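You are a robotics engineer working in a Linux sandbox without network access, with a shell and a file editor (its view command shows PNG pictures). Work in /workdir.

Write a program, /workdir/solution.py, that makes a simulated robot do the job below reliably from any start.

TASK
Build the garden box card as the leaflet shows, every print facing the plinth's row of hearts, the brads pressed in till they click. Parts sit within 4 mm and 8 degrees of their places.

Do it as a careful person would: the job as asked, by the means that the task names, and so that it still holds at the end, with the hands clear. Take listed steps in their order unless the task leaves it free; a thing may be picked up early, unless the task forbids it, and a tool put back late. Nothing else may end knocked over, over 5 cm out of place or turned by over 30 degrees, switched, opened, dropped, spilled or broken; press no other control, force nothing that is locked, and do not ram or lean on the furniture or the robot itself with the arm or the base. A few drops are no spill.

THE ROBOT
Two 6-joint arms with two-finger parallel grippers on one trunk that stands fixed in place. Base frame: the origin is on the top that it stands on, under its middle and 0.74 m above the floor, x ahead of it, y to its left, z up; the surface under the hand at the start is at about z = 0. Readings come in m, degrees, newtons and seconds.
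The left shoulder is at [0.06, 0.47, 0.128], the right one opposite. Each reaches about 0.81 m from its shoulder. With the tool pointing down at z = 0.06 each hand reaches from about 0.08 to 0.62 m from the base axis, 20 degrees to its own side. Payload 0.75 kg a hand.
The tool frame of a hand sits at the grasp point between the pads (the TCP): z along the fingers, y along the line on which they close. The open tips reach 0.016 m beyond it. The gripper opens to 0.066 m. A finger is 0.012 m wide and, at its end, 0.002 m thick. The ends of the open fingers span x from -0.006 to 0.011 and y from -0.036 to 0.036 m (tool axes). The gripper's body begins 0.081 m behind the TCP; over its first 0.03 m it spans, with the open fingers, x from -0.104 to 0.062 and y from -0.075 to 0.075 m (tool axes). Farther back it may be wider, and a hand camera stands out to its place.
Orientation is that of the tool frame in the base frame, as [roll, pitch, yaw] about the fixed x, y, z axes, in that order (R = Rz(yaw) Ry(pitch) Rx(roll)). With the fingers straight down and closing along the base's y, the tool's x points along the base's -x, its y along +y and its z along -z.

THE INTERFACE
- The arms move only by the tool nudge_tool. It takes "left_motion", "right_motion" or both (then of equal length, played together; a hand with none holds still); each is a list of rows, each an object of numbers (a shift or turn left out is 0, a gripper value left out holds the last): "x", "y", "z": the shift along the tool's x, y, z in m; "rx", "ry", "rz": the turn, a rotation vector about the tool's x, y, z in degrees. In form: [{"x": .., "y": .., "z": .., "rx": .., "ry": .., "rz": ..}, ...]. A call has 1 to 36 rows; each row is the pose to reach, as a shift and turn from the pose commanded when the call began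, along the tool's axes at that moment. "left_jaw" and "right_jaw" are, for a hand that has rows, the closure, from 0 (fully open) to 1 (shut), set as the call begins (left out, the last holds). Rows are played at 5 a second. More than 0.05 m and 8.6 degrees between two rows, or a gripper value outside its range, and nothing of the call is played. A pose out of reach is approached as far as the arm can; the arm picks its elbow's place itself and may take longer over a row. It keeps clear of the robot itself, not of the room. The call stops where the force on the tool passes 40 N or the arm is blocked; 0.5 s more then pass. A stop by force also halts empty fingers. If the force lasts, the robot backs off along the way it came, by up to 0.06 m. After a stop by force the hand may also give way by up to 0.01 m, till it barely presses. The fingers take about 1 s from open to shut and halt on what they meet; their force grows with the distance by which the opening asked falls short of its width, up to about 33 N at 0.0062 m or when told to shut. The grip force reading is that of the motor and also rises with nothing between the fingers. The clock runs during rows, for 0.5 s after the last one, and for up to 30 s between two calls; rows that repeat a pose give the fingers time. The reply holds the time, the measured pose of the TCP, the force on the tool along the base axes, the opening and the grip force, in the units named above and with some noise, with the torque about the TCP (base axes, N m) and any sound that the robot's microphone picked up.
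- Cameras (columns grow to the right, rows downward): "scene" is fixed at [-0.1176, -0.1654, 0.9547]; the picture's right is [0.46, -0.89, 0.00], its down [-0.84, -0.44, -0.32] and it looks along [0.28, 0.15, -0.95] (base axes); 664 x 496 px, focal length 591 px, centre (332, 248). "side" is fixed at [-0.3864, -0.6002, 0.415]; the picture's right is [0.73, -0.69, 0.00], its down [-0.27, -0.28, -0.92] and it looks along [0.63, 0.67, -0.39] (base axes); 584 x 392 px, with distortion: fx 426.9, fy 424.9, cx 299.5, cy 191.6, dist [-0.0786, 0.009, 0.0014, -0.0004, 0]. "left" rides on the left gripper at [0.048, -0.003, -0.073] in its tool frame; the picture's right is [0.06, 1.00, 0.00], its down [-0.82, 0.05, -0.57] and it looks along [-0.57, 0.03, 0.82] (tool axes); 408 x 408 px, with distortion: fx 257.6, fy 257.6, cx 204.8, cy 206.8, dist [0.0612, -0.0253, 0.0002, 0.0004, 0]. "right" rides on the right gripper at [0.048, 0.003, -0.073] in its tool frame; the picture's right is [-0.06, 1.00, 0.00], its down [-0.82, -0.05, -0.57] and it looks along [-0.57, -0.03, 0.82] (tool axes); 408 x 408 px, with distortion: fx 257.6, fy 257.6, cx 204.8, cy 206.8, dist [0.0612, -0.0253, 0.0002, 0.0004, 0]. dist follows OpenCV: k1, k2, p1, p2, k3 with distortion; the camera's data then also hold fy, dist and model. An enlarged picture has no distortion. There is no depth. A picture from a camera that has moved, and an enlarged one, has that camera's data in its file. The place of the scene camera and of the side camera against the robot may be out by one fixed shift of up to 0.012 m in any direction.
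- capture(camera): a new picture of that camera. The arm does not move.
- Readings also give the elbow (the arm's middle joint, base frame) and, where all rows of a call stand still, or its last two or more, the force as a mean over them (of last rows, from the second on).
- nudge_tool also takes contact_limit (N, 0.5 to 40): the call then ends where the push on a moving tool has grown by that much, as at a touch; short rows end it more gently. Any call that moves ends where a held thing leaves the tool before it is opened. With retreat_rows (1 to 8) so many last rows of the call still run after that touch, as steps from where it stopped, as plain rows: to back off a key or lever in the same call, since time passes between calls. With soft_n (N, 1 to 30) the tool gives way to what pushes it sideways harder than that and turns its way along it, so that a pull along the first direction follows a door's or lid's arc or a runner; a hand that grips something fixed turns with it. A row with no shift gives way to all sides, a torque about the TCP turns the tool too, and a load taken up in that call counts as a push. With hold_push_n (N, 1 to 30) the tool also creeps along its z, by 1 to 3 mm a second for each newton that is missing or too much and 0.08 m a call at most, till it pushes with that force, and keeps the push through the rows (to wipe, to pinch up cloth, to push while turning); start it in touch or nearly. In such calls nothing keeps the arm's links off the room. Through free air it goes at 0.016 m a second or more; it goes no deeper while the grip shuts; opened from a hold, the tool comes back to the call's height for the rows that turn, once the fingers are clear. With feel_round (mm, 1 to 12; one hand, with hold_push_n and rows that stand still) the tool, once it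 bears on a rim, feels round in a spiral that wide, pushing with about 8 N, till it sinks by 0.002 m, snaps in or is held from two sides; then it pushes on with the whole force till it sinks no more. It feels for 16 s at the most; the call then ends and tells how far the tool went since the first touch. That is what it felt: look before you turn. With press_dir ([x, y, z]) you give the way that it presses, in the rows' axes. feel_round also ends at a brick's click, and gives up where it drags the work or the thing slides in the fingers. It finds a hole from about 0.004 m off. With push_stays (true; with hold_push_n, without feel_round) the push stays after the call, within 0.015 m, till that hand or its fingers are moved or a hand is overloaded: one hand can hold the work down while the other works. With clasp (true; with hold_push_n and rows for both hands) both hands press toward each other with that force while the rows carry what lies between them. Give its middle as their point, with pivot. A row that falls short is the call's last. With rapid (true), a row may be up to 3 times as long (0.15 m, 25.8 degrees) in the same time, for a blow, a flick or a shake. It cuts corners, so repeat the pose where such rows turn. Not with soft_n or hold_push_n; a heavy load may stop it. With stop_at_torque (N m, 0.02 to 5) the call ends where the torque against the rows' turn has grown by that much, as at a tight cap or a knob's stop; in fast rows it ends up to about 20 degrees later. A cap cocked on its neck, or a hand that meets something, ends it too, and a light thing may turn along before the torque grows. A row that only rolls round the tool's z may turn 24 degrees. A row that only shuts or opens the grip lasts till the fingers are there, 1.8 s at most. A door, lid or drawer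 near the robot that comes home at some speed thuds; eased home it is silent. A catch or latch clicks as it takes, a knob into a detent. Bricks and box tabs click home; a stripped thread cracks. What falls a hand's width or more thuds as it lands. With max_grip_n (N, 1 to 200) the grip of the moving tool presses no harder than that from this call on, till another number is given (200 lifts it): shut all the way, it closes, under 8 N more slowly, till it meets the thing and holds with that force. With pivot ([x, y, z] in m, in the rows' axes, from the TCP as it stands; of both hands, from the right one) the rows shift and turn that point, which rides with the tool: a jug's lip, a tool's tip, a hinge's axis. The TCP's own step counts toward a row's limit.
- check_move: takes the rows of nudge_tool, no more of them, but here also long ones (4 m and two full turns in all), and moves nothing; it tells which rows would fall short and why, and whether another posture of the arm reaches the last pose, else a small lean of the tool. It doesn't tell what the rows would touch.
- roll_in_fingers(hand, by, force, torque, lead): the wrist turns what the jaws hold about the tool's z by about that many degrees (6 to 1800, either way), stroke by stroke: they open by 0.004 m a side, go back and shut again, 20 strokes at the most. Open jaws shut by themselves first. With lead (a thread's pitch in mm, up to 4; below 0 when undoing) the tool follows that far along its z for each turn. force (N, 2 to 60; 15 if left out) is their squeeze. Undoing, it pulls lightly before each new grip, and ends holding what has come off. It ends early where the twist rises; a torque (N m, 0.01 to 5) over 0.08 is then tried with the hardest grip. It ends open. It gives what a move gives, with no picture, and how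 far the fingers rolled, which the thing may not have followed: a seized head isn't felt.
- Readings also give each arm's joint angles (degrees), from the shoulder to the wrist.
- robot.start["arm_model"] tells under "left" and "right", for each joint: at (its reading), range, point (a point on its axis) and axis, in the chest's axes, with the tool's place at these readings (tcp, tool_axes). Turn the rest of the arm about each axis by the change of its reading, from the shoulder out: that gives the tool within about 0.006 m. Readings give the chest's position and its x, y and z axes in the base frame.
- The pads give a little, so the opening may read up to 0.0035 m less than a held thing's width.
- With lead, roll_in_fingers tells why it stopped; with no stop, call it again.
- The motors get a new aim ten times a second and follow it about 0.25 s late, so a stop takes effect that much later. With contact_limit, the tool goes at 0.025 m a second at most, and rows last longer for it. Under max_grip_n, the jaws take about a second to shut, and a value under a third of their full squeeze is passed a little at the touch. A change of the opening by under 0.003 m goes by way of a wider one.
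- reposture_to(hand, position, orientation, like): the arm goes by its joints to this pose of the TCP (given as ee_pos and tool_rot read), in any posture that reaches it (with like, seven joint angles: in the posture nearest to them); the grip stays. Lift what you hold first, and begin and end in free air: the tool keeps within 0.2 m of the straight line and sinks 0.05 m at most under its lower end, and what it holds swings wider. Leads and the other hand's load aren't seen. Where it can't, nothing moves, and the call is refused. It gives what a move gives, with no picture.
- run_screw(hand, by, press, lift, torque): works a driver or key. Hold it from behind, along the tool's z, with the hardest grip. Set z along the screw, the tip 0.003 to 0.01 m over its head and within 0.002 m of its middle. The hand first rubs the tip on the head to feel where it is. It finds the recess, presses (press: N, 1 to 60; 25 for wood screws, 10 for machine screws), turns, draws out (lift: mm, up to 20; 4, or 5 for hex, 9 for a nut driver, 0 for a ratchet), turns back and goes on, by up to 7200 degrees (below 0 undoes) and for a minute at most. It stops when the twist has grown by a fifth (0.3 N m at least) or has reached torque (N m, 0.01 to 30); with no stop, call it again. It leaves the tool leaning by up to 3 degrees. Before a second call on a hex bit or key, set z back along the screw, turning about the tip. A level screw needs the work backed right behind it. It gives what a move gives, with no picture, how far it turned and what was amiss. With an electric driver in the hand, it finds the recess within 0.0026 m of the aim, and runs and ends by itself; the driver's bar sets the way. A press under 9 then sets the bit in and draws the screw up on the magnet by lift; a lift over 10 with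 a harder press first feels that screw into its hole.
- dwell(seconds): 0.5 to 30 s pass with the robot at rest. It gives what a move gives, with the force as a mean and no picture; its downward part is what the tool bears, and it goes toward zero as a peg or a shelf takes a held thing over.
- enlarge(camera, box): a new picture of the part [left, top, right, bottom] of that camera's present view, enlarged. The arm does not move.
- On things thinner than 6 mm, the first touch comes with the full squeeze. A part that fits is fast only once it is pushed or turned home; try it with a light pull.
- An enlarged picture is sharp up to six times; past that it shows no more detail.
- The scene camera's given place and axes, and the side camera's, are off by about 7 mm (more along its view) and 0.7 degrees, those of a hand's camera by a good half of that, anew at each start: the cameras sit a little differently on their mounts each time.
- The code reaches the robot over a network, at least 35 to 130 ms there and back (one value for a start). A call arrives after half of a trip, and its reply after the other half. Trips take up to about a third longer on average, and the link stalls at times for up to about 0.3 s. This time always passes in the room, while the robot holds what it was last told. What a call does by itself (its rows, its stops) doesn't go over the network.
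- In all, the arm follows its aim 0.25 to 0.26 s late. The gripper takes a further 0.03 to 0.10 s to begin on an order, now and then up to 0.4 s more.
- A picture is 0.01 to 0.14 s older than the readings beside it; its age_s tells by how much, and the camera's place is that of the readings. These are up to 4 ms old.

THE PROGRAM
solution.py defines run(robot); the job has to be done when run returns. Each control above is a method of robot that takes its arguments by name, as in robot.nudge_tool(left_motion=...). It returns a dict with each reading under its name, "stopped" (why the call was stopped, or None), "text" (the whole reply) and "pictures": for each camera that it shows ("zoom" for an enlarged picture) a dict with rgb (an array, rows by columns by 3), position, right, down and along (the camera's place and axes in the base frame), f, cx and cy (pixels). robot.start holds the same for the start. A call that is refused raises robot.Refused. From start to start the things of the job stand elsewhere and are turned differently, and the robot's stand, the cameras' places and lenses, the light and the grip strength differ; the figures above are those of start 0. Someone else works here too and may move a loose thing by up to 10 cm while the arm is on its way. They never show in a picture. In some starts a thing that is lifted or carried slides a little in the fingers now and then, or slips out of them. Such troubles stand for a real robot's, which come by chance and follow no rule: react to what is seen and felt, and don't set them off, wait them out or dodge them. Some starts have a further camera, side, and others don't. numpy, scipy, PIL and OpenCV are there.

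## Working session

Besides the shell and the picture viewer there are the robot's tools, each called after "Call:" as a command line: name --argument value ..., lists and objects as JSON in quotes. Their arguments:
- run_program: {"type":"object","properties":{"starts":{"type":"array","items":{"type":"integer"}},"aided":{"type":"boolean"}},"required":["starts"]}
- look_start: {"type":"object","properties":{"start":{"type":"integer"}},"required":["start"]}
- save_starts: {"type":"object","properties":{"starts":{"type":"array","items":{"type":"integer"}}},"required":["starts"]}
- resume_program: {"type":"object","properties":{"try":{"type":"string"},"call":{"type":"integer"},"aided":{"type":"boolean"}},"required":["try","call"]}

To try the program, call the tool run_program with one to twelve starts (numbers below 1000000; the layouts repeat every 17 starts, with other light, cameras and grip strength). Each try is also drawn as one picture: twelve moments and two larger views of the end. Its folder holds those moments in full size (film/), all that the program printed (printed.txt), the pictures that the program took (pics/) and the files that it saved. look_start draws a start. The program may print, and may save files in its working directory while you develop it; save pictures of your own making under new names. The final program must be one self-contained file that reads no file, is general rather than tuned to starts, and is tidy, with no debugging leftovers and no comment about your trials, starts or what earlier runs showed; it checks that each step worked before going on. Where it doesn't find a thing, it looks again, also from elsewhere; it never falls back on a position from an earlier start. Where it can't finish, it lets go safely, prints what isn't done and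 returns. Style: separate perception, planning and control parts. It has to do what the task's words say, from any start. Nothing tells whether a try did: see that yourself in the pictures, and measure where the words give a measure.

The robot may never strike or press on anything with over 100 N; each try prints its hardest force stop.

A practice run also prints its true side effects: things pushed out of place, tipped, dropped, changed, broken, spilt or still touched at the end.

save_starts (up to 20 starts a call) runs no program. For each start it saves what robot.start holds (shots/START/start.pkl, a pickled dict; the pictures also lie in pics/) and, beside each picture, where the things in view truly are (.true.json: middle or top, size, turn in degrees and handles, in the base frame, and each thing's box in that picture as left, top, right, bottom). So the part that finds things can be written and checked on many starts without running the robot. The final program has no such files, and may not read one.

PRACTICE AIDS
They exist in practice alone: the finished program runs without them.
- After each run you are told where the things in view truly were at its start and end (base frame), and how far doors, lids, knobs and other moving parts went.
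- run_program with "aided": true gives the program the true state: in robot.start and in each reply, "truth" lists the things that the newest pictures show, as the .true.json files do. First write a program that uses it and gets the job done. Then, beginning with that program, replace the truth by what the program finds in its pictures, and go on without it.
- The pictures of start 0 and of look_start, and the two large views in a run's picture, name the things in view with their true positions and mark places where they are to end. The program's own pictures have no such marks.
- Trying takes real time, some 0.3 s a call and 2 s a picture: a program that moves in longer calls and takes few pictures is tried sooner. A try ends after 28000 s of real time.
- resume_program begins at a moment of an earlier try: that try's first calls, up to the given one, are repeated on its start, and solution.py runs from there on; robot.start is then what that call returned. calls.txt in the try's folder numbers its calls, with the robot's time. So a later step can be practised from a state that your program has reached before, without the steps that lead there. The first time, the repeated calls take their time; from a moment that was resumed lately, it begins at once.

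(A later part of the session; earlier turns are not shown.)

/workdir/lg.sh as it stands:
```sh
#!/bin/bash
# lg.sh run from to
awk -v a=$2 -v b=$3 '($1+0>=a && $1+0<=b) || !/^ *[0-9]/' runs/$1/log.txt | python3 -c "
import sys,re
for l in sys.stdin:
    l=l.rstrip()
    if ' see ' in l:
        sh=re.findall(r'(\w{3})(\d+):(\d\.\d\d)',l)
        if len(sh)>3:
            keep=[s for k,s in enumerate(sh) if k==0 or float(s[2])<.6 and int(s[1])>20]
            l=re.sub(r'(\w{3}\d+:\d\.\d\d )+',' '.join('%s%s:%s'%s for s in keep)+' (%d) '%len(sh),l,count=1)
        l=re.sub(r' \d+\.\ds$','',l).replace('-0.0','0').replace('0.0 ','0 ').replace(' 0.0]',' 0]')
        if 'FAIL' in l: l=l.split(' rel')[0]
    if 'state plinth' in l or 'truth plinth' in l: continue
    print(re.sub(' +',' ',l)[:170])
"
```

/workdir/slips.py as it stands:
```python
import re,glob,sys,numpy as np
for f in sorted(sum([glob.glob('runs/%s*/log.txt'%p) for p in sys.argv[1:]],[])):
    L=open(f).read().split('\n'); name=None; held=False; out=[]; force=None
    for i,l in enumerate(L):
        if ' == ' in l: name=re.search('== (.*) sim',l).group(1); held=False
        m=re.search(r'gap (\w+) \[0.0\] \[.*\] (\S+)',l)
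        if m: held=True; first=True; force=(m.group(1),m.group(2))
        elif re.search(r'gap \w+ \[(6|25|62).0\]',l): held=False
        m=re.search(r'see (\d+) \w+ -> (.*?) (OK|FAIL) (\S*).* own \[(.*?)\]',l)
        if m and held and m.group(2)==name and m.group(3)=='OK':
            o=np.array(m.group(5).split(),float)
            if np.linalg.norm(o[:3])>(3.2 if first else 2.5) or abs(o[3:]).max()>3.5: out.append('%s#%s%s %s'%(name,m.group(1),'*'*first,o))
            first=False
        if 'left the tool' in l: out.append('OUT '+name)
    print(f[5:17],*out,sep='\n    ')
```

Call:
run_program --starts '[13,14,15,16,19,37,22,23,25,11,7,12]' --aided true

```text
start 13: the program ran to its end; ended at 1097 s after 716 calls; force stops 0; side effects: none; picture: runs/023_start13/film.png
truly, at the start (base frame, m): slotted plinth middle [0.217, 0.003, 0.009], turned 89.0 degrees; sky panel middle [0.15, 0.269, 0.065], turned -91.0 degrees; tree cut-out middle [0.254, -0.255, 0.057], turned -90.0 degrees; cloud cut-out middle [0.254, -0.325, 0.058], turned -90.0 degrees; sun cut-out middle [0.254, -0.185, 0.062], turned -90.0 degrees; hill strip middle [0.109, 0.27, 0.038], turned -91.0 degrees; pink flower cut-out middle [0.2, -0.281, 0.041], turned -90.0 degrees; orange flower cut-out middle [0.2, -0.333, 0.044], turned -90.0 degrees; butterfly cut-out middle [0.2, -0.229, 0.047], turned -90.0 degrees; red flower cut-out middle [0.2, -0.177, 0.039], turned -90.0 degrees; meadow strip middle [0.067, 0.271, 0.028], turned -91.0 degrees; hello banner middle [0.025, 0.271, 0.022], turned -91.0 degrees; dotted side wall middle [0.193, 0.269, 0.071], turned -91.0 degrees; dotted side wall middle [0.235, 0.268, 0.071], turned -91.0 degrees; roof strip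 middle [0.114, -0.255, 0.03], turned -90.0 degrees; pink brad middle [0.32, -0.121, 0.009], turned -4.0 degrees
truly, at the end (base frame, m): slotted plinth middle [0.191, 0.059, 0.009], turned -90.0 degrees; sky panel middle [0.246, 0.059, 0.063], turned -90.0 degrees; tree cut-out middle [0.222, 0.103, 0.055], turned -90.0 degrees; cloud cut-out middle [0.224, 0.059, 0.056], turned -89.0 degrees; sun cut-out middle [0.224, 0.015, 0.06], turned -90.0 degrees; hill strip middle [0.202, 0.059, 0.036], turned -90.0 degrees; pink flower cut-out middle [0.18, 0.11, 0.039], turned -90.0 degrees; orange flower cut-out middle [0.18, 0.076, 0.042], turned -89.0 degrees; butterfly cut-out middle [0.18, 0.042, 0.045], turned -90.0 degrees; red flower cut-out middle [0.18, 0.008, 0.037], turned -90.0 degrees; meadow strip middle [0.158, 0.059, 0.026], turned -90.0 degrees; hello banner middle [0.136, 0.059, 0.02], turned -90.0 degrees; dotted side wall middle [0.191, 0.133, 0.069], turned -180.0 degrees; dotted side wall middle [0.191, -0.015, 0.069], turned -180.0 degrees; roof strip middle [0.191, 0.059, 0.128], turned 91.0 degrees; pink brad middle [0.19, 0.104, 0.131], turned 127.0 degrees
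end 716 1097 1563

start 14: the program ran to its end; ended at 329 s after 187 calls; force stops 0; side effects: none; picture: runs/023_start14/film.png
truly, at the start (base frame, m): slotted plinth middle [0.22, 0.065, 0.009], turned 14.0 degrees; sky panel middle [0.152, 0.264, 0.065], turned -88.0 degrees; tree cut-out middle [0.254, -0.255, 0.057], turned -90.0 degrees; cloud cut-out middle [0.254, -0.325, 0.058], turned -90.0 degrees; sun cut-out middle [0.254, -0.185, 0.062], turned -90.0 degrees; hill strip middle [0.112, 0.262, 0.038], turned -88.0 degrees; pink flower cut-out middle [0.2, -0.281, 0.041], turned -90.0 degrees; orange flower cut-out middle [0.2, -0.333, 0.044], turned -90.0 degrees; butterfly cut-out middle [0.2, -0.229, 0.047], turned -90.0 degrees; red flower cut-out middle [0.2, -0.177, 0.039], turned -90.0 degrees; meadow strip middle [0.07, 0.26, 0.028], turned -88.0 degrees; hello banner middle [0.028, 0.258, 0.022], turned -88.0 degrees; dotted side wall middle [0.196, 0.265, 0.071], turned -88.0 degrees; dotted side wall middle [0.237, 0.267, 0.071], turned -88.0 degrees; roof strip middle [0.114, -0.255, 0.03], turned -90.0 degrees; pink brad middle [0.295, -0.349, 0.009], turned 140.0 degrees
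truly, at the end (base frame, m): slotted plinth middle [0.189, 0.058, 0.009], turned -88.0 degrees; sky panel middle [0.244, 0.059, 0.063], turned -88.0 degrees; tree cut-out middle [0.218, 0.102, 0.055], turned -88.0 degrees; cloud cut-out middle [0.23, -0.107, 0.001], turned -134.0 degrees; sun cut-out middle [0.254, -0.185, 0.062], turned -90.0 degrees; hill strip middle [0.112, 0.262, 0.038], turned -88.0 degrees; pink flower cut-out middle [0.2, -0.281, 0.041], turned -90.0 degrees; orange flower cut-out middle [0.2, -0.333, 0.044], turned -90.0 degrees; butterfly cut-out middle [0.2, -0.229, 0.047], turned -90.0 degrees; red flower cut-out middle [0.2, -0.177, 0.039], turned -90.0 degrees; meadow strip middle [0.07, 0.26, 0.028], turned -88.0 degrees; hello banner middle [0.028, 0.258, 0.022], turned -88.0 degrees; dotted side wall middle [0.196, 0.265, 0.071], turned -88.0 degrees; dotted side wall middle [0.237, 0.267, 0.071], turned -88.0 degrees; roof strip middle [0.114, -0.255, 0.03], turned -90.0 degrees; pink brad middle [0.295, -0.349, 0.009], turned 140.0 degrees
FAILED cloud Trouble('the cloud has slipped out of the fingers')
end 187 329 495

start 15: the program ran to its end; ended at 1014 s after 629 calls; force stops 0; side effects: none; picture: runs/023_start15/film.png
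truly, at the start (base frame, m): slotted plinth middle [0.217, 0.057, 0.009], turned 35.0 degrees; sky panel middle [0.17, 0.265, 0.065], turned -90.0 degrees; tree cut-out middle [0.254, -0.255, 0.057], turned -90.0 degrees; cloud cut-out middle [0.254, -0.325, 0.058], turned -90.0 degrees; sun cut-out middle [0.254, -0.185, 0.062], turned -90.0 degrees; hill strip middle [0.129, 0.265, 0.038], turned -90.0 degrees; pink flower cut-out middle [0.2, -0.281, 0.041], turned -90.0 degrees; orange flower cut-out middle [0.2, -0.333, 0.044], turned -90.0 degrees; butterfly cut-out middle [0.2, -0.229, 0.047], turned -90.0 degrees; red flower cut-out middle [0.2, -0.177, 0.039], turned -90.0 degrees; meadow strip middle [0.087, 0.265, 0.028], turned -90.0 degrees; hello banner middle [0.045, 0.265, 0.022], turned -90.0 degrees; dotted side wall middle [0.213, 0.265, 0.071], turned -90.0 degrees; dotted side wall middle [0.255, 0.265, 0.071], turned -90.0 degrees; roof strip middle [0.114, -0.255, 0.03], turned -90.0 degrees; pink brad middle [0.334, -0.326, 0.009], turned -53.0 degrees
truly, at the end (base frame, m): slotted plinth middle [0.198, 0.064, 0.009], turned -88.0 degrees; sky panel middle [0.253, 0.066, 0.063], turned -88.0 degrees; tree cut-out middle [0.228, 0.108, 0.055], turned -88.0 degrees; cloud cut-out middle [0.231, 0.065, 0.056], turned -88.0 degrees; sun cut-out middle [0.233, 0.02, 0.06], turned -88.0 degrees; hill strip middle [0.209, 0.064, 0.036], turned -88.0 degrees; pink flower cut-out middle [0.185, 0.114, 0.039], turned -88.0 degrees; orange flower cut-out middle [0.187, 0.08, 0.042], turned -88.0 degrees; butterfly cut-out middle [0.188, 0.046, 0.045], turned -89.0 degrees; red flower cut-out middle [0.189, 0.013, 0.037], turned -88.0 degrees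; meadow strip middle [0.165, 0.063, 0.026], turned -88.0 degrees; hello banner middle [0.143, 0.062, 0.02], turned -88.0 degrees; dotted side wall middle [0.195, 0.138, 0.069], turned -178.0 degrees; dotted side wall middle [0.2, -0.01, 0.069], turned -178.0 degrees; roof strip middle [0.197, 0.064, 0.128], turned 92.0 degrees; pink brad middle [0.196, 0.109, 0.131], turned 95.0 degrees
end 629 1014 1439

start 16: the program ran to its end; ended at 1081 s after 686 calls; force stops 0; side effects: none; picture: runs/023_start16/film.png
truly, at the start (base frame, m): slotted plinth middle [0.191, 0.042, 0.009], turned -23.0 degrees; sky panel middle [0.169, 0.269, 0.065], turned -90.0 degrees; tree cut-out middle [0.254, -0.255, 0.057], turned -90.0 degrees; cloud cut-out middle [0.254, -0.325, 0.058], turned -90.0 degrees; sun cut-out middle [0.254, -0.185, 0.062], turned -90.0 degrees; hill strip middle [0.129, 0.269, 0.038], turned -90.0 degrees; pink flower cut-out middle [0.2, -0.281, 0.041], turned -90.0 degrees; orange flower cut-out middle [0.2, -0.333, 0.044], turned -90.0 degrees; butterfly cut-out middle [0.2, -0.229, 0.047], turned -90.0 degrees; red flower cut-out middle [0.2, -0.177, 0.039], turned -90.0 degrees; meadow strip middle [0.087, 0.268, 0.028], turned -90.0 degrees; hello banner middle [0.045, 0.268, 0.022], turned -90.0 degrees; dotted side wall middle [0.213, 0.269, 0.071], turned -90.0 degrees; dotted side wall middle [0.255, 0.27, 0.071], turned -90.0 degrees; roof strip middle [0.114, -0.255, 0.03], turned -90.0 degrees; pink brad middle [0.188, -0.083, 0.009], turned -9.0 degrees
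truly, at the end (base frame, m): slotted plinth middle [0.191, 0.056, 0.009], turned -89.0 degrees; sky panel middle [0.248, 0.056, 0.063], turned -89.0 degrees; tree cut-out middle [0.222, 0.1, 0.055], turned -89.0 degrees; cloud cut-out middle [0.224, 0.056, 0.056], turned -89.0 degrees; sun cut-out middle [0.224, 0.011, 0.06], turned -90.0 degrees; hill strip middle [0.202, 0.055, 0.036], turned -89.0 degrees; pink flower cut-out middle [0.18, 0.106, 0.039], turned -89.0 degrees; orange flower cut-out middle [0.18, 0.072, 0.042], turned -90.0 degrees; butterfly cut-out middle [0.18, 0.039, 0.045], turned -89.0 degrees; red flower cut-out middle [0.181, 0.004, 0.037], turned -89.0 degrees; meadow strip middle [0.158, 0.056, 0.026], turned -89.0 degrees; hello banner middle [0.136, 0.055, 0.02], turned -90.0 degrees; dotted side wall middle [0.191, 0.13, 0.069], turned -179.0 degrees; dotted side wall middle [0.192, -0.018, 0.069], turned -180.0 degrees; roof strip middle [0.192, 0.056, 0.128], turned 91.0 degrees; pink brad middle [0.193, 0.011, 0.131], turned -123.0 degrees
end 686 1081 1491

start 19: the program ran to its end; ended at 1041 s after 616 calls; force stops 0; side effects: none; picture: runs/023_start19/film.png
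truly, at the start (base frame, m): slotted plinth middle [0.202, 0.071, 0.009], turned -27.0 degrees; sky panel middle [0.169, 0.311, 0.065], turned -86.0 degrees; tree cut-out middle [0.254, -0.205, 0.057], turned -90.0 degrees; cloud cut-out middle [0.254, -0.275, 0.058], turned -90.0 degrees; sun cut-out middle [0.254, -0.135, 0.062], turned -90.0 degrees; hill strip middle [0.129, 0.308, 0.038], turned -86.0 degrees; pink flower cut-out middle [0.2, -0.231, 0.041], turned -90.0 degrees; orange flower cut-out middle [0.2, -0.283, 0.044], turned -90.0 degrees; butterfly cut-out middle [0.2, -0.179, 0.047], turned -90.0 degrees; red flower cut-out middle [0.2, -0.127, 0.039], turned -90.0 degrees; meadow strip middle [0.087, 0.305, 0.028], turned -86.0 degrees; hello banner middle [0.045, 0.302, 0.022], turned -86.0 degrees; dotted side wall middle [0.212, 0.314, 0.071], turned -86.0 degrees; dotted side wall middle [0.254, 0.317, 0.071], turned -86.0 degrees; roof strip middle [0.114, -0.205, 0.03], turned -90.0 degrees; pink brad middle [0.082, -0.068, 0.009], turned 167.0 degrees
truly, at the end (base frame, m): slotted plinth middle [0.185, 0.058, 0.009], turned -89.0 degrees; sky panel middle [0.242, 0.059, 0.063], turned -89.0 degrees; tree cut-out middle [0.215, 0.102, 0.055], turned -89.0 degrees; cloud cut-out middle [0.218, 0.059, 0.056], turned -89.0 degrees; sun cut-out middle [0.219, 0.014, 0.06], turned -89.0 degrees; hill strip middle [0.196, 0.058, 0.036], turned -89.0 degrees; pink flower cut-out middle [0.173, 0.108, 0.039], turned -88.0 degrees; orange flower cut-out middle [0.174, 0.074, 0.042], turned -89.0 degrees; butterfly cut-out middle [0.174, 0.04, 0.045], turned -89.0 degrees; red flower cut-out middle [0.175, 0.006, 0.037], turned -89.0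 degrees; meadow strip middle [0.152, 0.057, 0.026], turned -89.0 degrees; hello banner middle [0.13, 0.056, 0.02], turned -89.0 degrees; dotted side wall middle [0.184, 0.132, 0.069], turned -179.0 degrees; dotted side wall middle [0.187, -0.016, 0.069], turned 1.0 degrees; roof strip middle [0.185, 0.059, 0.128], turned -89.0 degrees; pink brad middle [0.184, 0.104, 0.131], turned 137.0 degrees
end 616 1041 1442

start 37: the program ran to its end; ended at 1095 s after 642 calls; force stops 0; side effects: none; picture: runs/023_start37/film.png
truly, at the start (base frame, m): slotted plinth middle [0.173, 0.005, 0.009], turned -13.0 degrees; sky panel middle [0.17, 0.265, 0.065], turned -90.0 degrees; tree cut-out middle [0.25, -0.265, 0.057], turned -88.0 degrees; cloud cut-out middle [0.252, -0.335, 0.058], turned -88.0 degrees; sun cut-out middle [0.247, -0.196, 0.062], turned -88.0 degrees; hill strip middle [0.129, 0.265, 0.038], turned -90.0 degrees; pink flower cut-out middle [0.197, -0.294, 0.041], turned -88.0 degrees; orange flower cut-out middle [0.199, -0.346, 0.044], turned -88.0 degrees; butterfly cut-out middle [0.195, -0.242, 0.047], turned -88.0 degrees; red flower cut-out middle [0.193, -0.19, 0.039], turned -88.0 degrees; meadow strip middle [0.087, 0.265, 0.028], turned -90.0 degrees; hello banner middle [0.045, 0.265, 0.022], turned -90.0 degrees; dotted side wall middle [0.213, 0.265, 0.071], turned -90.0 degrees; dotted side wall middle [0.255, 0.265, 0.071], turned -90.0 degrees; roof strip middle [0.11, -0.271, 0.03], turned -88.0 degrees; pink brad middle [0.09, -0.119, 0.009], turned 135.0 degrees
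truly, at the end (base frame, m): slotted plinth middle [0.187, 0.06, 0.009], turned -91.0 degrees; sky panel middle [0.242, 0.059, 0.063], turned -91.0 degrees; tree cut-out middle [0.219, 0.103, 0.055], turned -91.0 degrees; cloud cut-out middle [0.22, 0.059, 0.056], turned -91.0 degrees; sun cut-out middle [0.219, 0.015, 0.06], turned -91.0 degrees; hill strip middle [0.198, 0.059, 0.036], turned -91.0 degrees; pink flower cut-out middle [0.177, 0.111, 0.039], turned -91.0 degrees; orange flower cut-out middle [0.177, 0.077, 0.042], turned -91.0 degrees; butterfly cut-out middle [0.176, 0.043, 0.045], turned -91.0 degrees; red flower cut-out middle [0.176, 0.009, 0.037], turned -91.0 degrees; meadow strip middle [0.154, 0.06, 0.026], turned -91.0 degrees; hello banner middle [0.133, 0.061, 0.02], turned -91.0 degrees; dotted side wall middle [0.189, 0.134, 0.069], turned 179.0 degrees; dotted side wall middle [0.186, -0.014, 0.069], turned 179.0 degrees; roof strip middle [0.188, 0.06, 0.128], turned 89.0 degrees; pink brad middle [0.188, 0.015, 0.131], turned 64.0 degrees
end 642 1095 1521

start 22: the program ran to its end; ended at 897 s after 615 calls; force stops 0; side effects: none; picture: runs/023_start22/film.png
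truly, at the start (base frame, m): slotted plinth middle [0.149, 0.048, 0.009], turned -74.0 degrees; sky panel middle [0.17, 0.265, 0.065], turned -90.0 degrees; tree cut-out middle [0.244, -0.263, 0.057], turned -89.0 degrees; cloud cut-out middle [0.245, -0.333, 0.058], turned -89.0 degrees; sun cut-out middle [0.243, -0.193, 0.062], turned -89.0 degrees; hill strip middle [0.129, 0.265, 0.038], turned -90.0 degrees; pink flower cut-out middle [0.191, -0.29, 0.041], turned -89.0 degrees; orange flower cut-out middle [0.192, -0.342, 0.044], turned -89.0 degrees; butterfly cut-out middle [0.19, -0.238, 0.047], turned -89.0 degrees; red flower cut-out middle [0.189, -0.186, 0.039], turned -89.0 degrees; meadow strip middle [0.087, 0.265, 0.028], turned -90.0 degrees; hello banner middle [0.045, 0.265, 0.022], turned -90.0 degrees; dotted side wall middle [0.213, 0.265, 0.071], turned -90.0 degrees; dotted side wall middle [0.255, 0.265, 0.071], turned -90.0 degrees; roof strip middle [0.104, -0.265, 0.03], turned -89.0 degrees; pink brad middle [0.298, -0.195, 0.009], turned -168.0 degrees
truly, at the end (base frame, m): slotted plinth middle [0.192, 0.056, 0.009], turned -92.0 degrees; sky panel middle [0.247, 0.055, 0.063], turned -92.0 degrees; tree cut-out middle [0.227, 0.099, 0.055], turned -92.0 degrees; cloud cut-out middle [0.225, 0.055, 0.056], turned -92.0 degrees; sun cut-out middle [0.224, 0.011, 0.06], turned -92.0 degrees; hill strip middle [0.203, 0.056, 0.036], turned -92.0 degrees; pink flower cut-out middle [0.183, 0.107, 0.039], turned -91.0 degrees; orange flower cut-out middle [0.182, 0.073, 0.042], turned -92.0 degrees; butterfly cut-out middle [0.181, 0.039, 0.045], turned -92.0 degrees; red flower cut-out middle [0.18, 0.005, 0.037], turned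 -92.0 degrees; meadow strip middle [0.159, 0.057, 0.026], turned -92.0 degrees; hello banner middle [0.138, 0.057, 0.02], turned -92.0 degrees; dotted side wall middle [0.195, 0.13, 0.069], turned 178.0 degrees; dotted side wall middle [0.191, -0.018, 0.069], turned 178.0 degrees; roof strip middle [0.105, -0.265, 0.03], turned -88.0 degrees; pink brad middle [0.298, -0.195, 0.009], turned -168.0 degrees
FAILED roof Trouble("the roof does not go over the walls' tabs")
end 615 897 1360

start 23: the program ran to its end; ended at 1099 s after 656 calls; force stops 0; side effects: none; picture: runs/023_start23/film.png
truly, at the start (base frame, m): slotted plinth middle [0.169, 0.024, 0.009], turned -72.0 degrees; sky panel middle [0.17, 0.259, 0.065], turned -89.0 degrees; tree cut-out middle [0.25, -0.256, 0.057], turned -85.0 degrees; cloud cut-out middle [0.256, -0.326, 0.058], turned -85.0 degrees; sun cut-out middle [0.244, -0.186, 0.062], turned -85.0 degrees; hill strip middle [0.13, 0.258, 0.038], turned -89.0 degrees; pink flower cut-out middle [0.198, -0.286, 0.041], turned -85.0 degrees; orange flower cut-out middle [0.203, -0.338, 0.044], turned -85.0 degrees; butterfly cut-out middle [0.194, -0.234, 0.047], turned -85.0 degrees; red flower cut-out middle [0.19, -0.182, 0.039], turned -85.0 degrees; meadow strip middle [0.088, 0.257, 0.028], turned -89.0 degrees; hello banner middle [0.046, 0.257, 0.022], turned -89.0 degrees; dotted side wall middle [0.214, 0.259, 0.071], turned -89.0 degrees; dotted side wall middle [0.256, 0.26, 0.071], turned -89.0 degrees; roof strip middle [0.111, -0.267, 0.03], turned -85.0 degrees; pink brad middle [0.293, -0.293, 0.009], turned -11.0 degrees
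truly, at the end (base frame, m): slotted plinth middle [0.191, 0.058, 0.009], turned -90.0 degrees; sky panel middle [0.246, 0.058, 0.063], turned -90.0 degrees; tree cut-out middle [0.222, 0.102, 0.055], turned -90.0 degrees; cloud cut-out middle [0.224, 0.058, 0.056], turned -89.0 degrees; sun cut-out middle [0.224, 0.014, 0.06], turned -90.0 degrees; hill strip middle [0.202, 0.058, 0.036], turned -90.0 degrees; pink flower cut-out middle [0.18, 0.108, 0.039], turned -90.0 degrees; orange flower cut-out middle [0.18, 0.075, 0.042], turned -90.0 degrees; butterfly cut-out middle [0.18, 0.041, 0.045], turned -90.0 degrees; red flower cut-out middle [0.18, 0.006, 0.037], turned -90.0 degrees; meadow strip middle [0.158, 0.058, 0.026], turned -90.0 degrees; hello banner middle [0.136, 0.058, 0.02], turned -90.0 degrees; dotted side wall middle [0.191, 0.132, 0.069], turned -180.0 degrees; dotted side wall middle [0.191, -0.016, 0.069], turned -180.0 degrees; roof strip middle [0.192, 0.058, 0.128], turned 90.0 degrees; pink brad middle [0.192, 0.013, 0.131], turned 77.0 degrees
end 656 1099 1532

start 25: the program ran to its end; ended at 1107 s after 673 calls; force stops 0; side effects: none; picture: runs/023_start25/film.png
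truly, at the start (base frame, m): slotted plinth middle [0.196, 0.044, 0.009], turned -152.0 degrees; sky panel middle [0.17, 0.265, 0.065], turned -90.0 degrees; tree cut-out middle [0.254, -0.255, 0.057], turned -90.0 degrees; cloud cut-out middle [0.254, -0.325, 0.058], turned -90.0 degrees; sun cut-out middle [0.254, -0.185, 0.062], turned -90.0 degrees; hill strip middle [0.129, 0.265, 0.038], turned -90.0 degrees; pink flower cut-out middle [0.2, -0.281, 0.041], turned -90.0 degrees; orange flower cut-out middle [0.2, -0.333, 0.044], turned -90.0 degrees; butterfly cut-out middle [0.2, -0.229, 0.047], turned -90.0 degrees; red flower cut-out middle [0.2, -0.177, 0.039], turned -90.0 degrees; meadow strip middle [0.087, 0.265, 0.028], turned -90.0 degrees; hello banner middle [0.045, 0.265, 0.022], turned -90.0 degrees; dotted side wall middle [0.213, 0.265, 0.071], turned -90.0 degrees; dotted side wall middle [0.255, 0.265, 0.071], turned -90.0 degrees; roof strip middle [0.114, -0.255, 0.03], turned -90.0 degrees; pink brad middle [-0.022, -0.175, 0.009], turned -68.0 degrees
truly, at the end (base frame, m): slotted plinth middle [0.183, 0.059, 0.009], turned -90.0 degrees; sky panel middle [0.24, 0.059, 0.063], turned -90.0 degrees; tree cut-out middle [0.215, 0.103, 0.055], turned -90.0 degrees; cloud cut-out middle [0.216, 0.059, 0.056], turned -90.0 degrees; sun cut-out middle [0.216, 0.015, 0.06], turned -90.0 degrees; hill strip middle [0.194, 0.059, 0.036], turned -90.0 degrees; pink flower cut-out middle [0.172, 0.11, 0.039], turned -90.0 degrees; orange flower cut-out middle [0.172, 0.076, 0.042], turned -90.0 degrees; butterfly cut-out middle [0.172, 0.042, 0.045], turned -90.0 degrees; red flower cut-out middle [0.172, 0.008, 0.037], turned -90.0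 degrees; meadow strip middle [0.15, 0.06, 0.026], turned -90.0 degrees; hello banner middle [0.128, 0.06, 0.02], turned -90.0 degrees; dotted side wall middle [0.183, 0.133, 0.069], turned 180.0 degrees; dotted side wall middle [0.183, -0.014, 0.069], turned 180.0 degrees; roof strip middle [0.182, 0.06, 0.128], turned 90.0 degrees; pink brad middle [0.182, 0.015, 0.131], turned -119.0 degrees
end 673 1107 1547

start 11: the program ran to its end; ended at 1008 s after 635 calls; force stops 0; side effects: none; picture: runs/023_start11/film.png
truly, at the start (base frame, m): slotted plinth middle [0.212, 0.033, 0.009], turned 144.0 degrees; sky panel middle [0.168, 0.271, 0.065], turned -87.0 degrees; tree cut-out middle [0.256, -0.26, 0.057], turned -88.0 degrees; cloud cut-out middle [0.259, -0.33, 0.058], turned -88.0 degrees; sun cut-out middle [0.254, -0.19, 0.062], turned -88.0 degrees; hill strip middle [0.128, 0.269, 0.038], turned -87.0 degrees; pink flower cut-out middle [0.203, -0.288, 0.041], turned -88.0 degrees; orange flower cut-out middle [0.205, -0.34, 0.044], turned -88.0 degrees; butterfly cut-out middle [0.201, -0.236, 0.047], turned -88.0 degrees; red flower cut-out middle [0.2, -0.184, 0.039], turned -88.0 degrees; meadow strip middle [0.086, 0.266, 0.028], turned -87.0 degrees; hello banner middle [0.044, 0.264, 0.022], turned -87.0 degrees; dotted side wall middle [0.212, 0.274, 0.071], turned -87.0 degrees; dotted side wall middle [0.254, 0.276, 0.071], turned -87.0 degrees; roof strip middle [0.116, -0.265, 0.03], turned -88.0 degrees; pink brad middle [0.315, -0.163, 0.009], turned 114.0 degrees
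truly, at the end (base frame, m): slotted plinth middle [0.195, 0.058, 0.009], turned -91.0 degrees; sky panel middle [0.252, 0.058, 0.063], turned -91.0 degrees; tree cut-out middle [0.227, 0.102, 0.055], turned -91.0 degrees; cloud cut-out middle [0.228, 0.058, 0.056], turned -91.0 degrees; sun cut-out middle [0.227, 0.014, 0.06], turned -91.0 degrees; hill strip middle [0.206, 0.058, 0.036], turned -91.0 degrees; pink flower cut-out middle [0.184, 0.109, 0.039], turned -91.0 degrees; orange flower cut-out middle [0.184, 0.075, 0.042], turned -91.0 degrees; butterfly cut-out middle [0.184, 0.041, 0.045], turned -91.0 degrees; red flower cut-out middle [0.183, 0.007, 0.037], turned -91.0 degrees; meadow strip middle [0.162, 0.059, 0.026], turned -91.0 degrees; hello banner middle [0.14, 0.06, 0.02], turned -91.0 degrees; dotted side wall middle [0.196, 0.133, 0.069], turned 179.0 degrees; dotted side wall middle [0.194, -0.015, 0.069], turned 179.0 degrees; roof strip middle [0.196, 0.059, 0.128], turned 89.0 degrees; pink brad middle [0.195, 0.014, 0.131], turned 82.0 degrees
end 635 1008 1427

start 7: the program ran to its end; ended at 1046 s after 633 calls; force stops 0; side effects: none; picture: runs/023_start7/film.png
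truly, at the start (base frame, m): slotted plinth middle [0.201, 0.049, 0.009], turned 141.0 degrees; sky panel middle [0.162, 0.258, 0.065], turned -93.0 degrees; tree cut-out middle [0.249, -0.268, 0.057], turned -88.0 degrees; cloud cut-out middle [0.251, -0.338, 0.058], turned -88.0 degrees; sun cut-out middle [0.246, -0.198, 0.062], turned -88.0 degrees; hill strip middle [0.122, 0.26, 0.038], turned -93.0 degrees; pink flower cut-out middle [0.196, -0.296, 0.041], turned -88.0 degrees; orange flower cut-out middle [0.198, -0.348, 0.044], turned -88.0 degrees; butterfly cut-out middle [0.194, -0.244, 0.047], turned -88.0 degrees; red flower cut-out middle [0.192, -0.192, 0.039], turned -88.0 degrees; meadow strip middle [0.08, 0.262, 0.028], turned -93.0 degrees; hello banner middle [0.038, 0.265, 0.022], turned -93.0 degrees; dotted side wall middle [0.206, 0.256, 0.071], turned -93.0 degrees; dotted side wall middle [0.248, 0.253, 0.071], turned -93.0 degrees; roof strip middle [0.109, -0.273, 0.03], turned -88.0 degrees; pink brad middle [0.222, -0.112, 0.009], turned -76.0 degrees
truly, at the end (base frame, m): slotted plinth middle [0.191, 0.062, 0.009], turned -91.0 degrees; sky panel middle [0.245, 0.061, 0.063], turned -90.0 degrees; tree cut-out middle [0.222, 0.105, 0.055], turned -91.0 degrees; cloud cut-out middle [0.223, 0.061, 0.056], turned -90.0 degrees; sun cut-out middle [0.223, 0.017, 0.06], turned -91.0 degrees; hill strip middle [0.201, 0.062, 0.036], turned -91.0 degrees; pink flower cut-out middle [0.18, 0.113, 0.039], turned -90.0 degrees; orange flower cut-out middle [0.18, 0.079, 0.042], turned -91.0 degrees; butterfly cut-out middle [0.18, 0.045, 0.045], turned -91.0 degrees; red flower cut-out middle [0.179, 0.01, 0.037], turned -90.0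 degrees; meadow strip middle [0.157, 0.062, 0.026], turned -91.0 degrees; hello banner middle [0.135, 0.062, 0.02], turned -90.0 degrees; dotted side wall middle [0.192, 0.136, 0.069], turned 179.0 degrees; dotted side wall middle [0.19, -0.013, 0.069], turned 179.0 degrees; roof strip middle [0.192, 0.061, 0.128], turned 89.0 degrees; pink brad middle [0.191, 0.016, 0.131], turned -87.0 degrees
end 633 1046 1466

start 12: the program ran to its end; ended at 999 s after 575 calls; force stops 0; side effects: none; picture: runs/023_start12/film.png
truly, at the start (base frame, m): slotted plinth middle [0.207, 0.023, 0.009], turned 39.0 degrees; sky panel middle [0.173, 0.25, 0.065], turned -88.0 degrees; tree cut-out middle [0.254, -0.255, 0.057], turned -90.0 degrees; cloud cut-out middle [0.254, -0.325, 0.058], turned -90.0 degrees; sun cut-out middle [0.254, -0.185, 0.062], turned -90.0 degrees; hill strip middle [0.133, 0.249, 0.038], turned -88.0 degrees; pink flower cut-out middle [0.2, -0.281, 0.041], turned -90.0 degrees; orange flower cut-out middle [0.2, -0.333, 0.044], turned -90.0 degrees; butterfly cut-out middle [0.2, -0.229, 0.047], turned -90.0 degrees; red flower cut-out middle [0.2, -0.177, 0.039], turned -90.0 degrees; meadow strip middle [0.091, 0.247, 0.028], turned -88.0 degrees; hello banner middle [0.049, 0.246, 0.022], turned -88.0 degrees; dotted side wall middle [0.217, 0.252, 0.071], turned -88.0 degrees; dotted side wall middle [0.258, 0.253, 0.071], turned -88.0 degrees; roof strip middle [0.114, -0.255, 0.03], turned -90.0 degrees; pink brad middle [0.284, -0.395, 0.009], turned -24.0 degrees
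truly, at the end (base frame, m): slotted plinth middle [0.19, 0.062, 0.009], turned -89.0 degrees; sky panel middle [0.245, 0.063, 0.063], turned -89.0 degrees; tree cut-out middle [0.221, 0.106, 0.055], turned -89.0 degrees; cloud cut-out middle [0.223, 0.062, 0.056], turned -89.0 degrees; sun cut-out middle [0.224, 0.018, 0.06], turned -89.0 degrees; hill strip middle [0.201, 0.062, 0.036], turned -89.0 degrees; pink flower cut-out middle [0.179, 0.112, 0.039], turned -90.0 degrees; orange flower cut-out middle [0.179, 0.078, 0.042], turned -89.0 degrees; butterfly cut-out middle [0.179, 0.044, 0.045], turned -89.0 degrees; red flower cut-out middle [0.18, 0.01, 0.037], turned -89.0 degrees; meadow strip middle [0.157, 0.061, 0.026], turned -89.0 degrees; hello banner middle [0.135, 0.061, 0.02], turned -89.0 degrees; dotted side wall middle [0.189, 0.136, 0.069], turned -179.0 degrees; dotted side wall middle [0.192, -0.012, 0.069], turned -179.0 degrees; roof strip middle [0.191, 0.062, 0.128], turned 91.0 degrees; pink brad middle [0.19, 0.107, 0.131], turned 136.0 degrees
end 575 999 1377
```

```bash
cd /workdir; python3 slips.py 023; grep -c LOST runs/023_start*/log.txt; grep -h SOUND runs/023_start*/log.txt | grep -v snap | head; n=$(grep "== roof" runs/023_start22/log.txt | awk '{print $1}'); ./lg.sh 023_start22 $n $((n+75)) | grep -v "wall OK\|wall FAIL" | head -110
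```

```text
023_start11/
    cloud#53 [ 3.2  0.1 -0.  -0.  -0.1  2.1]
    cloud#55 [ 2.6  0.2 -0.   0.1  0.   1.7]
    brad 1#222 [ 0.5  0.   2.5  0.4 -1.9 -0. ]
023_start12/
    brad 1#207 [ -0.9  -0.    0.3  -0.  -11.    0. ]
    brad 2#230 [-0.3 -0.  -0.8  0.1  4.7 -0. ]
023_start13/
    brad 2#301 [-1.4  0.   0.3  0.  -6.6 -0. ]
023_start14/
    OUT cloud
    OUT cloud
023_start15/
    roof#183* [-0.6  0.1 -7.  -0.5 -0.1 -0.5]
    roof#195 [-0.1 -0.  -0.1 -0.1 -4.7  0. ]
    brad 3#264 [-0.3  0.  -0.5 -0.   5.5  0. ]
023_start16/
    brad 1#208 [ 0.5 -0.   1.   0.3 -3.8 -0. ]
    brad 2#237 [-0.3 -0.   2.9 -0.2  2.9 -0.1]
    brad 3#260 [ 1.  -0.  -1.4 -0.  -5.1  0. ]
023_start19/
023_start22/
    hill#73* [ 2.8 -2.8 -0.1  0.5 -0.2  4.2]
    meadow#131* [ -1.8 -11.4   0.4  -0.5   0.3   3.4]
    roof#208 [-0.   0.   0.2  0.   3.6  0. ]
023_start23/
    brad 3#270 [ 0.6 -0.   2.6  0.   2.8  0. ]
023_start25/
    right wall#156* [-6.1 -5.9 -7.   4.3  0.8 -3.1]
    right wall#163 [ 0.1 -0.1  7.5 -4.1 -0.5  0.1]
    right wall#167 [-0.  -0.3  6.8 -3.8 -0.5  0. ]
    right wall#173 [-1.5 -3.6  0.2 -0.1  0.1  1.4]
    right wall#174 [-2.3 -4.   1.3 -0.7  0.3  0.9]
    brad 1#221 [-0.5  0.  -0.1  0.  -9.5 -0. ]
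023_start37/
    pink flower#82* [ 1.7 -2.9  0.1 -0.1 -0.1  1. ]
    butterfly#103* [14.3 -1.6  0.7 -1.1  0.1 15.5]
    meadow#125 [-0.3 -0.5  2.1 -3.6  1.2  0.6]
    brad 1#207 [-0.9 -0.   1.5  0.   3.8  0. ]
    brad 2#226* [-0.2  0.2 -3.2 -0.  -0.8  0. ]
    brad 2#230 [ 0.7 -0.  -0.8  0.2 -5.  -0. ]
    brad 2#231 [ 1.5  0.  -1.1  0.1 -7.6 -0. ]
    brad 3#257 [-0.7 -0.   2.  -0.1  3.7 -0. ]
023_start7/l
runs/023_start11/log.txt:0
runs/023_start12/log.txt:0
runs/023_start13/log.txt:0
runs/023_start14/log.txt:0
runs/023_start15/log.txt:0
runs/023_start16/log.txt:0
runs/023_start19/log.txt:0
runs/023_start22/log.txt:0
runs/023_start23/log.txt:4
runs/023_start25/log.txt:0
runs/023_start37/log.txt:0
runs/023_start7/log.txt:0
 516 see 179 right -> plinth OK pli65:1.00 tre121:0.52 (13) rel [0.2 0.2 0 0 0 0.1] own [0.2 0.2 0 0 0 0.1]
 516 offset right wall [-0.1 -0.7 -0.1 0.1 0.2 -0.0]
 516 == roof sim 766 real 1161
 516 offset roof [323.7 -78.6 -99.4 0.4 0.0 2.6]
 518 see 182 right -> right rack OK rig206:0.98 roo188:0.91 rel [-0.3 0.4 0.3 0.1 0 0] own [-0.2 0.1 0 0 0 0]
 521 see 183 right -> right rack OK rig42:0.98 roo119:0.98 rel [0 0.2 0.1 0 0 0] own [0 0.1 0 0 0 0]
 522 settle right 0 [-0.2 0.9 -1.1] -> [-0.2 0.9 -1.1]
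 524 settle right 1 [-1.2 -0.4 -0.0] -> [-1.3 -0.3 -0.0]
 526 gap right [0.0] [51.2] 24.0
 527 touch right err [0.7 -3.3 -1.6] F [0.3, 0.2, -3.6] gap 0.0512
 530 see 184 left -> plinth OK pli28:1.00 (14) rel [-0.3 0.9 0.5 0.2 0 0] own [0 0.1 0 0 0 0]
 530 offset roof [327.7 -76.8 -79.8 0.0 -1.0 2.9]
 533 see 187 right -> plinth OK sky32:0.72 rel [0 1.1 0.4 0.1 0 0] own [-0.1 0.1 0 0 0 0]
 533 see 188 right -> roof OK roo118:0.99 rel [-0.4 -0.1 0.1 0 -0.2 0] own [-0.4 -0.1 0.1 0 -0.2 0]
 534 see 191 left -> plinth OK pli28:1.00 (14) rel [0.1 0 0 0 0 0] own [0 0 0 0 0 0]
 534 see 192 left -> roof OK roo91:0.88 rel [0.8 0.1 0.5 -0.4 0.1 -0.1] own [0.2 0 0.1 -0.3 0 0]
 534 roof [1.0 -0.5 21.2 1.0 -1.0 22.5] tabs [0.3 0.1 0.2 0.3]
 535 touch right err [0.8 -0.5 1.0] F [-1.9, -5.3, -2.1] gap 0.0512
 536 see 195 left -> plinth OK pli10:1.00 red115:0.59 (13) rel [0 0 0 0 0 0] own [0 0 0 0 0 0]
 536 see 196 left -> roof OK roo93:0.91 rel [-0.1 0 -0.1 0 0 0] own [0 0 0 0 0 0]
 538 settle right 2 [0.5 1.0 1.9] -> [0.4 -0.8 -2.0]
 539 touch right err [0.6 1.3 3.0] F [0.9, 4.0, 1.9] gap 0.0512
 540 see 199 left -> plinth OK pli13:1.00 (13) rel [0 0 0 0 0 0] own [0 0 0 0 0 0]
 540 see 200 left -> roof OK roo99:0.87 rel [0.2 0.1 0 -0.1 0.3 0.1] own [0.2 0 0.1 0 0.2 0]
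 540 roof [-0.9 0.6 6.5 -1.2 1.3 15.5] tabs [0.3 0.1 0.2 0.4]
 541 touch right err [0.6 1.3 1.6] F [-1.4, -6.6, -2.1] gap 0.0512
 542 see 203 left -> plinth OK pli11:1.00 mea27:0.59 (13) rel [0 0 0 0 0 0] own [0 0 0 0 0 0]
 542 see 204 left -> roof OK roo98:0.88 rel [0 0.1 -0.1 0 0 0] own [0 0 0 0 0 0]
 547 settle right 5 [-1.2 0.3 2.6] -> [0.2 -0.4 -1.1]
 548 touch right err [-0.3 0.6 0.6] F [1.8, 5.2, 2.7] gap 0.0512
 549 see 207 left -> plinth OK pli14:0.93 mea59:0.59 sky56:0.54 lef57:0.42 (13) rel [0 0 0 0 0 0] own [0 0 0 0 0 0]
 549 see 208 left -> roof OK roo108:0.89 rel [0 0.1 0.2 0 3.6 0] own [0 0 0.2 0 3.6 0]
 549 roof [-0.5 -0.2 8.6 -0.5 0.1 8.9] tabs [-1.4 0.1 0.1 0.4]
 550 touch right err [1.0 -1.5 3.8] F [-2.7, -7.5, -2.4] gap 0.0512
 551 see 211 left -> plinth OK pli11:0.91 lef51:0.24 tre136:0.57 (13) rel [0 0 0 0 0 0] own [0 0 0 0 0 0]
 551 see 212 left -> roof OK roo100:0.85 rel [0.2 -0.1 -0.7 -0.1 0 0] own [0 0 -0.3 0 0 0]
 552 settle right 1 [0.4 0.8 4.2] -> [0.1 0.2 0.4]
 553 touch right err [0.2 -0.2 3.6] F [1.7, 7.2, 3.4] gap 0.0512
 554 see 215 left -> plinth OK pli13:1.00 mea52:0.58 lef50:0.58 (13) rel [0 0 0 0 0 0] own [0 0 0 0 0 0]
 554 see 216 left -> roof OK roo104:0.90 rel [-0.1 0.2 0 0 1.0 0.1] own [-0.1 0 0 0 1.0 0]
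 554 roof [0.3 0.4 8.4 0.2 0.9 14.8] tabs [-0.5 0.1 0.1 0.4]
 555 touch right err [0.9 0.2 3.7] F [-2.4, -7.6, -2.5] gap 0.0512
 556 see 219 left -> plinth OK pli11:0.91 mea23:0.52 sky55:0.53 tre136:0.58 (13) rel [0 0 0 0 0 0] own [0 0 0 0 0 0]
 556 see 220 left -> roof OK roo104:0.87 rel [0.1 0.1 -0.4 0 0 0] own [0.1 0 -0.2 0 0 0]
 559 settle right 3 [-0.5 1.4 4.5] -> [-0.1 -0.3 -2.2]
 560 touch right err [-0.5 -0.7 -0.8] F [1.5, 6.5, 0.6] gap 0.0512
 561 see 223 left -> plinth OK pli14:0.93 sky73:0.44 red115:0.59 tre78:0.56 (13) rel [0 0 0 0 0 0] own [0 0 0 0 0 0]
 561 see 224 left -> roof OK roo105:0.91 rel [-0.1 0 0.2 0 0 0] own [-0.1 0 0.2 0 0 0]
 561 roof [0.8 -0.3 2.5 0.5 0.0 12.3] tabs [0.4 0.1 -0.0 0.4]
 562 touch right err [-0.6 -0.5 0.8] F [-0.9, -6.4, -1.7] gap 0.0512
 563 see 227 left -> plinth OK pli13:0.92 sky51:0.18 tre84:0.57 (13) rel [0 0 0 0 0 0] own [0 0 0 0 0 0]
 563 see 228 left -> roof OK roo101:0.98 rel [0 0 -0.1 0 0 0] own [0 0 -0.1 0 0 0]
 564 settle right 1 [0.6 -0.6 1.8] -> [0.2 -0.5 -0.7]
 565 touch right err [-0.5 1.5 3.2] F [1.7, 6.7, 3.5] gap 0.0512
 566 see 231 left -> plinth OK pli14:0.93 sky76:0.43 lef49:0.59 rig132:0.55 tre81:0.59 (13) rel [0 0 0 0 0 0] own [0 0 0 0 0 0]
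 566 see 232 left -> roof OK roo112:0.84 rel [0.1 0.1 -0.1 0 -2.7 0] own [0.1 0 -0.1 0 -2.7 0]
 566 roof [-0.7 -0.4 1.3 -0.8 0.1 7.9] tabs [0.0 0.1 -2.2 0.4]
 567 touch right err [-0.1 0.2 2.7] F [-1.0, -5.8, -1.6] gap 0.0512
 568 see 235 left -> plinth OK pli12:1.00 lef51:0.47 rig148:0.54 red115:0.58 (13) rel [0 0 0 0 0 0] own [0 0 0 0 0 0]
 568 see 236 left -> roof OK roo106:0.87 rel [0.1 0.1 -0.2 0 0 0] own [0.1 0 -0.1 0 0 0]
 573 settle right 5 [-2.4 0.2 3.1] -> [0.1 0.2 -2.5]
 574 touch right err [0.1 1.2 6.6] F [1.4, 6.5, 2.7] gap 0.0512
 575 see 239 left -> plinth OK pli14:0.93 sky46:0.41 red115:0.57 tre92:0.58 (13) rel [0 0 0 0 0 0] own [0 0 0 0 0 0]
 575 see 240 left -> roof OK roo115:0.83 rel [-0.2 0.1 -0.1 0 -0.5 0] own [-0.1 0 -0.1 0 -0.5 0]
 575 roof [-1.6 -0.0 8.1 -1.6 0.9 7.8] tabs [0.1 0.1 -0.7 0.4]
 576 touch right err [0.9 1.2 3.2] F [1.6, 6.1, 0.8] gap 0.0512
 577 see 243 left -> plinth OK pli10:0.90 tre136:0.53 (13) rel [0 0 0 0 0 0] own [0 0 0 0 0 0]
 577 see 244 left -> roof OK roo95:0.89 rel [0.1 0.1 0.1 0 0 0] own [0.1 0 0.1 0 0 0]
 583 settle right 6 [-2.0 1.2 3.6] -> [0.2 -0.7 1.4]
 584 touch right err [-0.3 -0.4 -0.2] F [-0.3, -2.6, 0.1] gap 0.0512
 585 see 247 left -> plinth OK pli13:1.00 sky48:0.42 red115:0.59 tre102:0.51 (13) rel [0 0 0 0 0 0] own [0 0 0 0 0 0]
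 585 see 248 left -> roof OK roo118:0.98 rel [-0.2 0.1 0 0 -0.1 0] own [-0.2 0 0 0 -0.1 0]
 585 roof [0.4 0.1 12.5 0.1 0.1 3.1] tabs [-0.0 0.1 0.1 0.4]
 586 touch right err [0.2 0.2 -0.2] F [1.8, 5.7, 0.5] gap 0.0512
 587 see 251 left -> plinth OK pli13:0.92 sky50:0.46 tre107:0.52 (13) rel [0 0 0 0 0 0] own [0 0 0 0 0 0]
 587 see 252 left -> roof OK roo123:0.93 rel [0 0 -0.1 0 0 0] own [0 0 -0.1 0 0 0]
 587 settle right 0 [-0.2 0.4 0.7] -> [-0.2 0.4 0.7]
 588 touch right err [0.4 0.1 5.4] F [-1.9, -5.1, 0.6] gap 0.0512
 589 see 255 left -> plinth OK pli14:0.93 red115:0.59 (13) rel [0 0 0 0 0 0] own [0 0 0 0 0 0]
 589 see 256 left -> roof OK roo117:0.90 rel [-0.1 -0.1 0.1 0 0.1 0] own [-0.1 0 0 0 0.1 0]
 589 roof [1.2 0.7 7.8 1.2 0.5 5.9] tabs [-0.4 0.1 -0.1 0.4]
 590 touch right err [-0.7 0.2 0.3] F [2.6, 5.8, -0.5] gap 0.0512
 591 see 259 left -> plinth OK pli13:1.00 sky50:0.36 tre106:0.58 (13) rel [0 0 0 0 0 0] own [0 0 0 0 0 0]
 591 see 260 left -> roof OK roo118:0.82 rel [0.3 0.1 0.1 0 0.4 0] own [0.2 0 0.1 0 0.4 0]
 File "solution.py", line 2497, in run
 try: step(); status(B)
 ~~~~^^
 File "solution.py", line 2351, in <lambda>
 yield "roof", lambda: self.insist(self.build_roof)
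 ~~~~~~~~~~~^^^^^^^^^^^^^^^^^
 File "solution.py", line 1961, in insist
 return step(*arguments)
 File "solution.py", line 2238, in build_roof
 self.thread_roof(arm, watch)
 ~~~~~~~~~~~~~~~~^^^^^^^^^^^^
 File "solution.py", line 2205, in thread_roof
 raise Trouble("the roof does not go over the walls' tabs")
<run_path>.Trouble: the roof does not go over the walls' tabs
```

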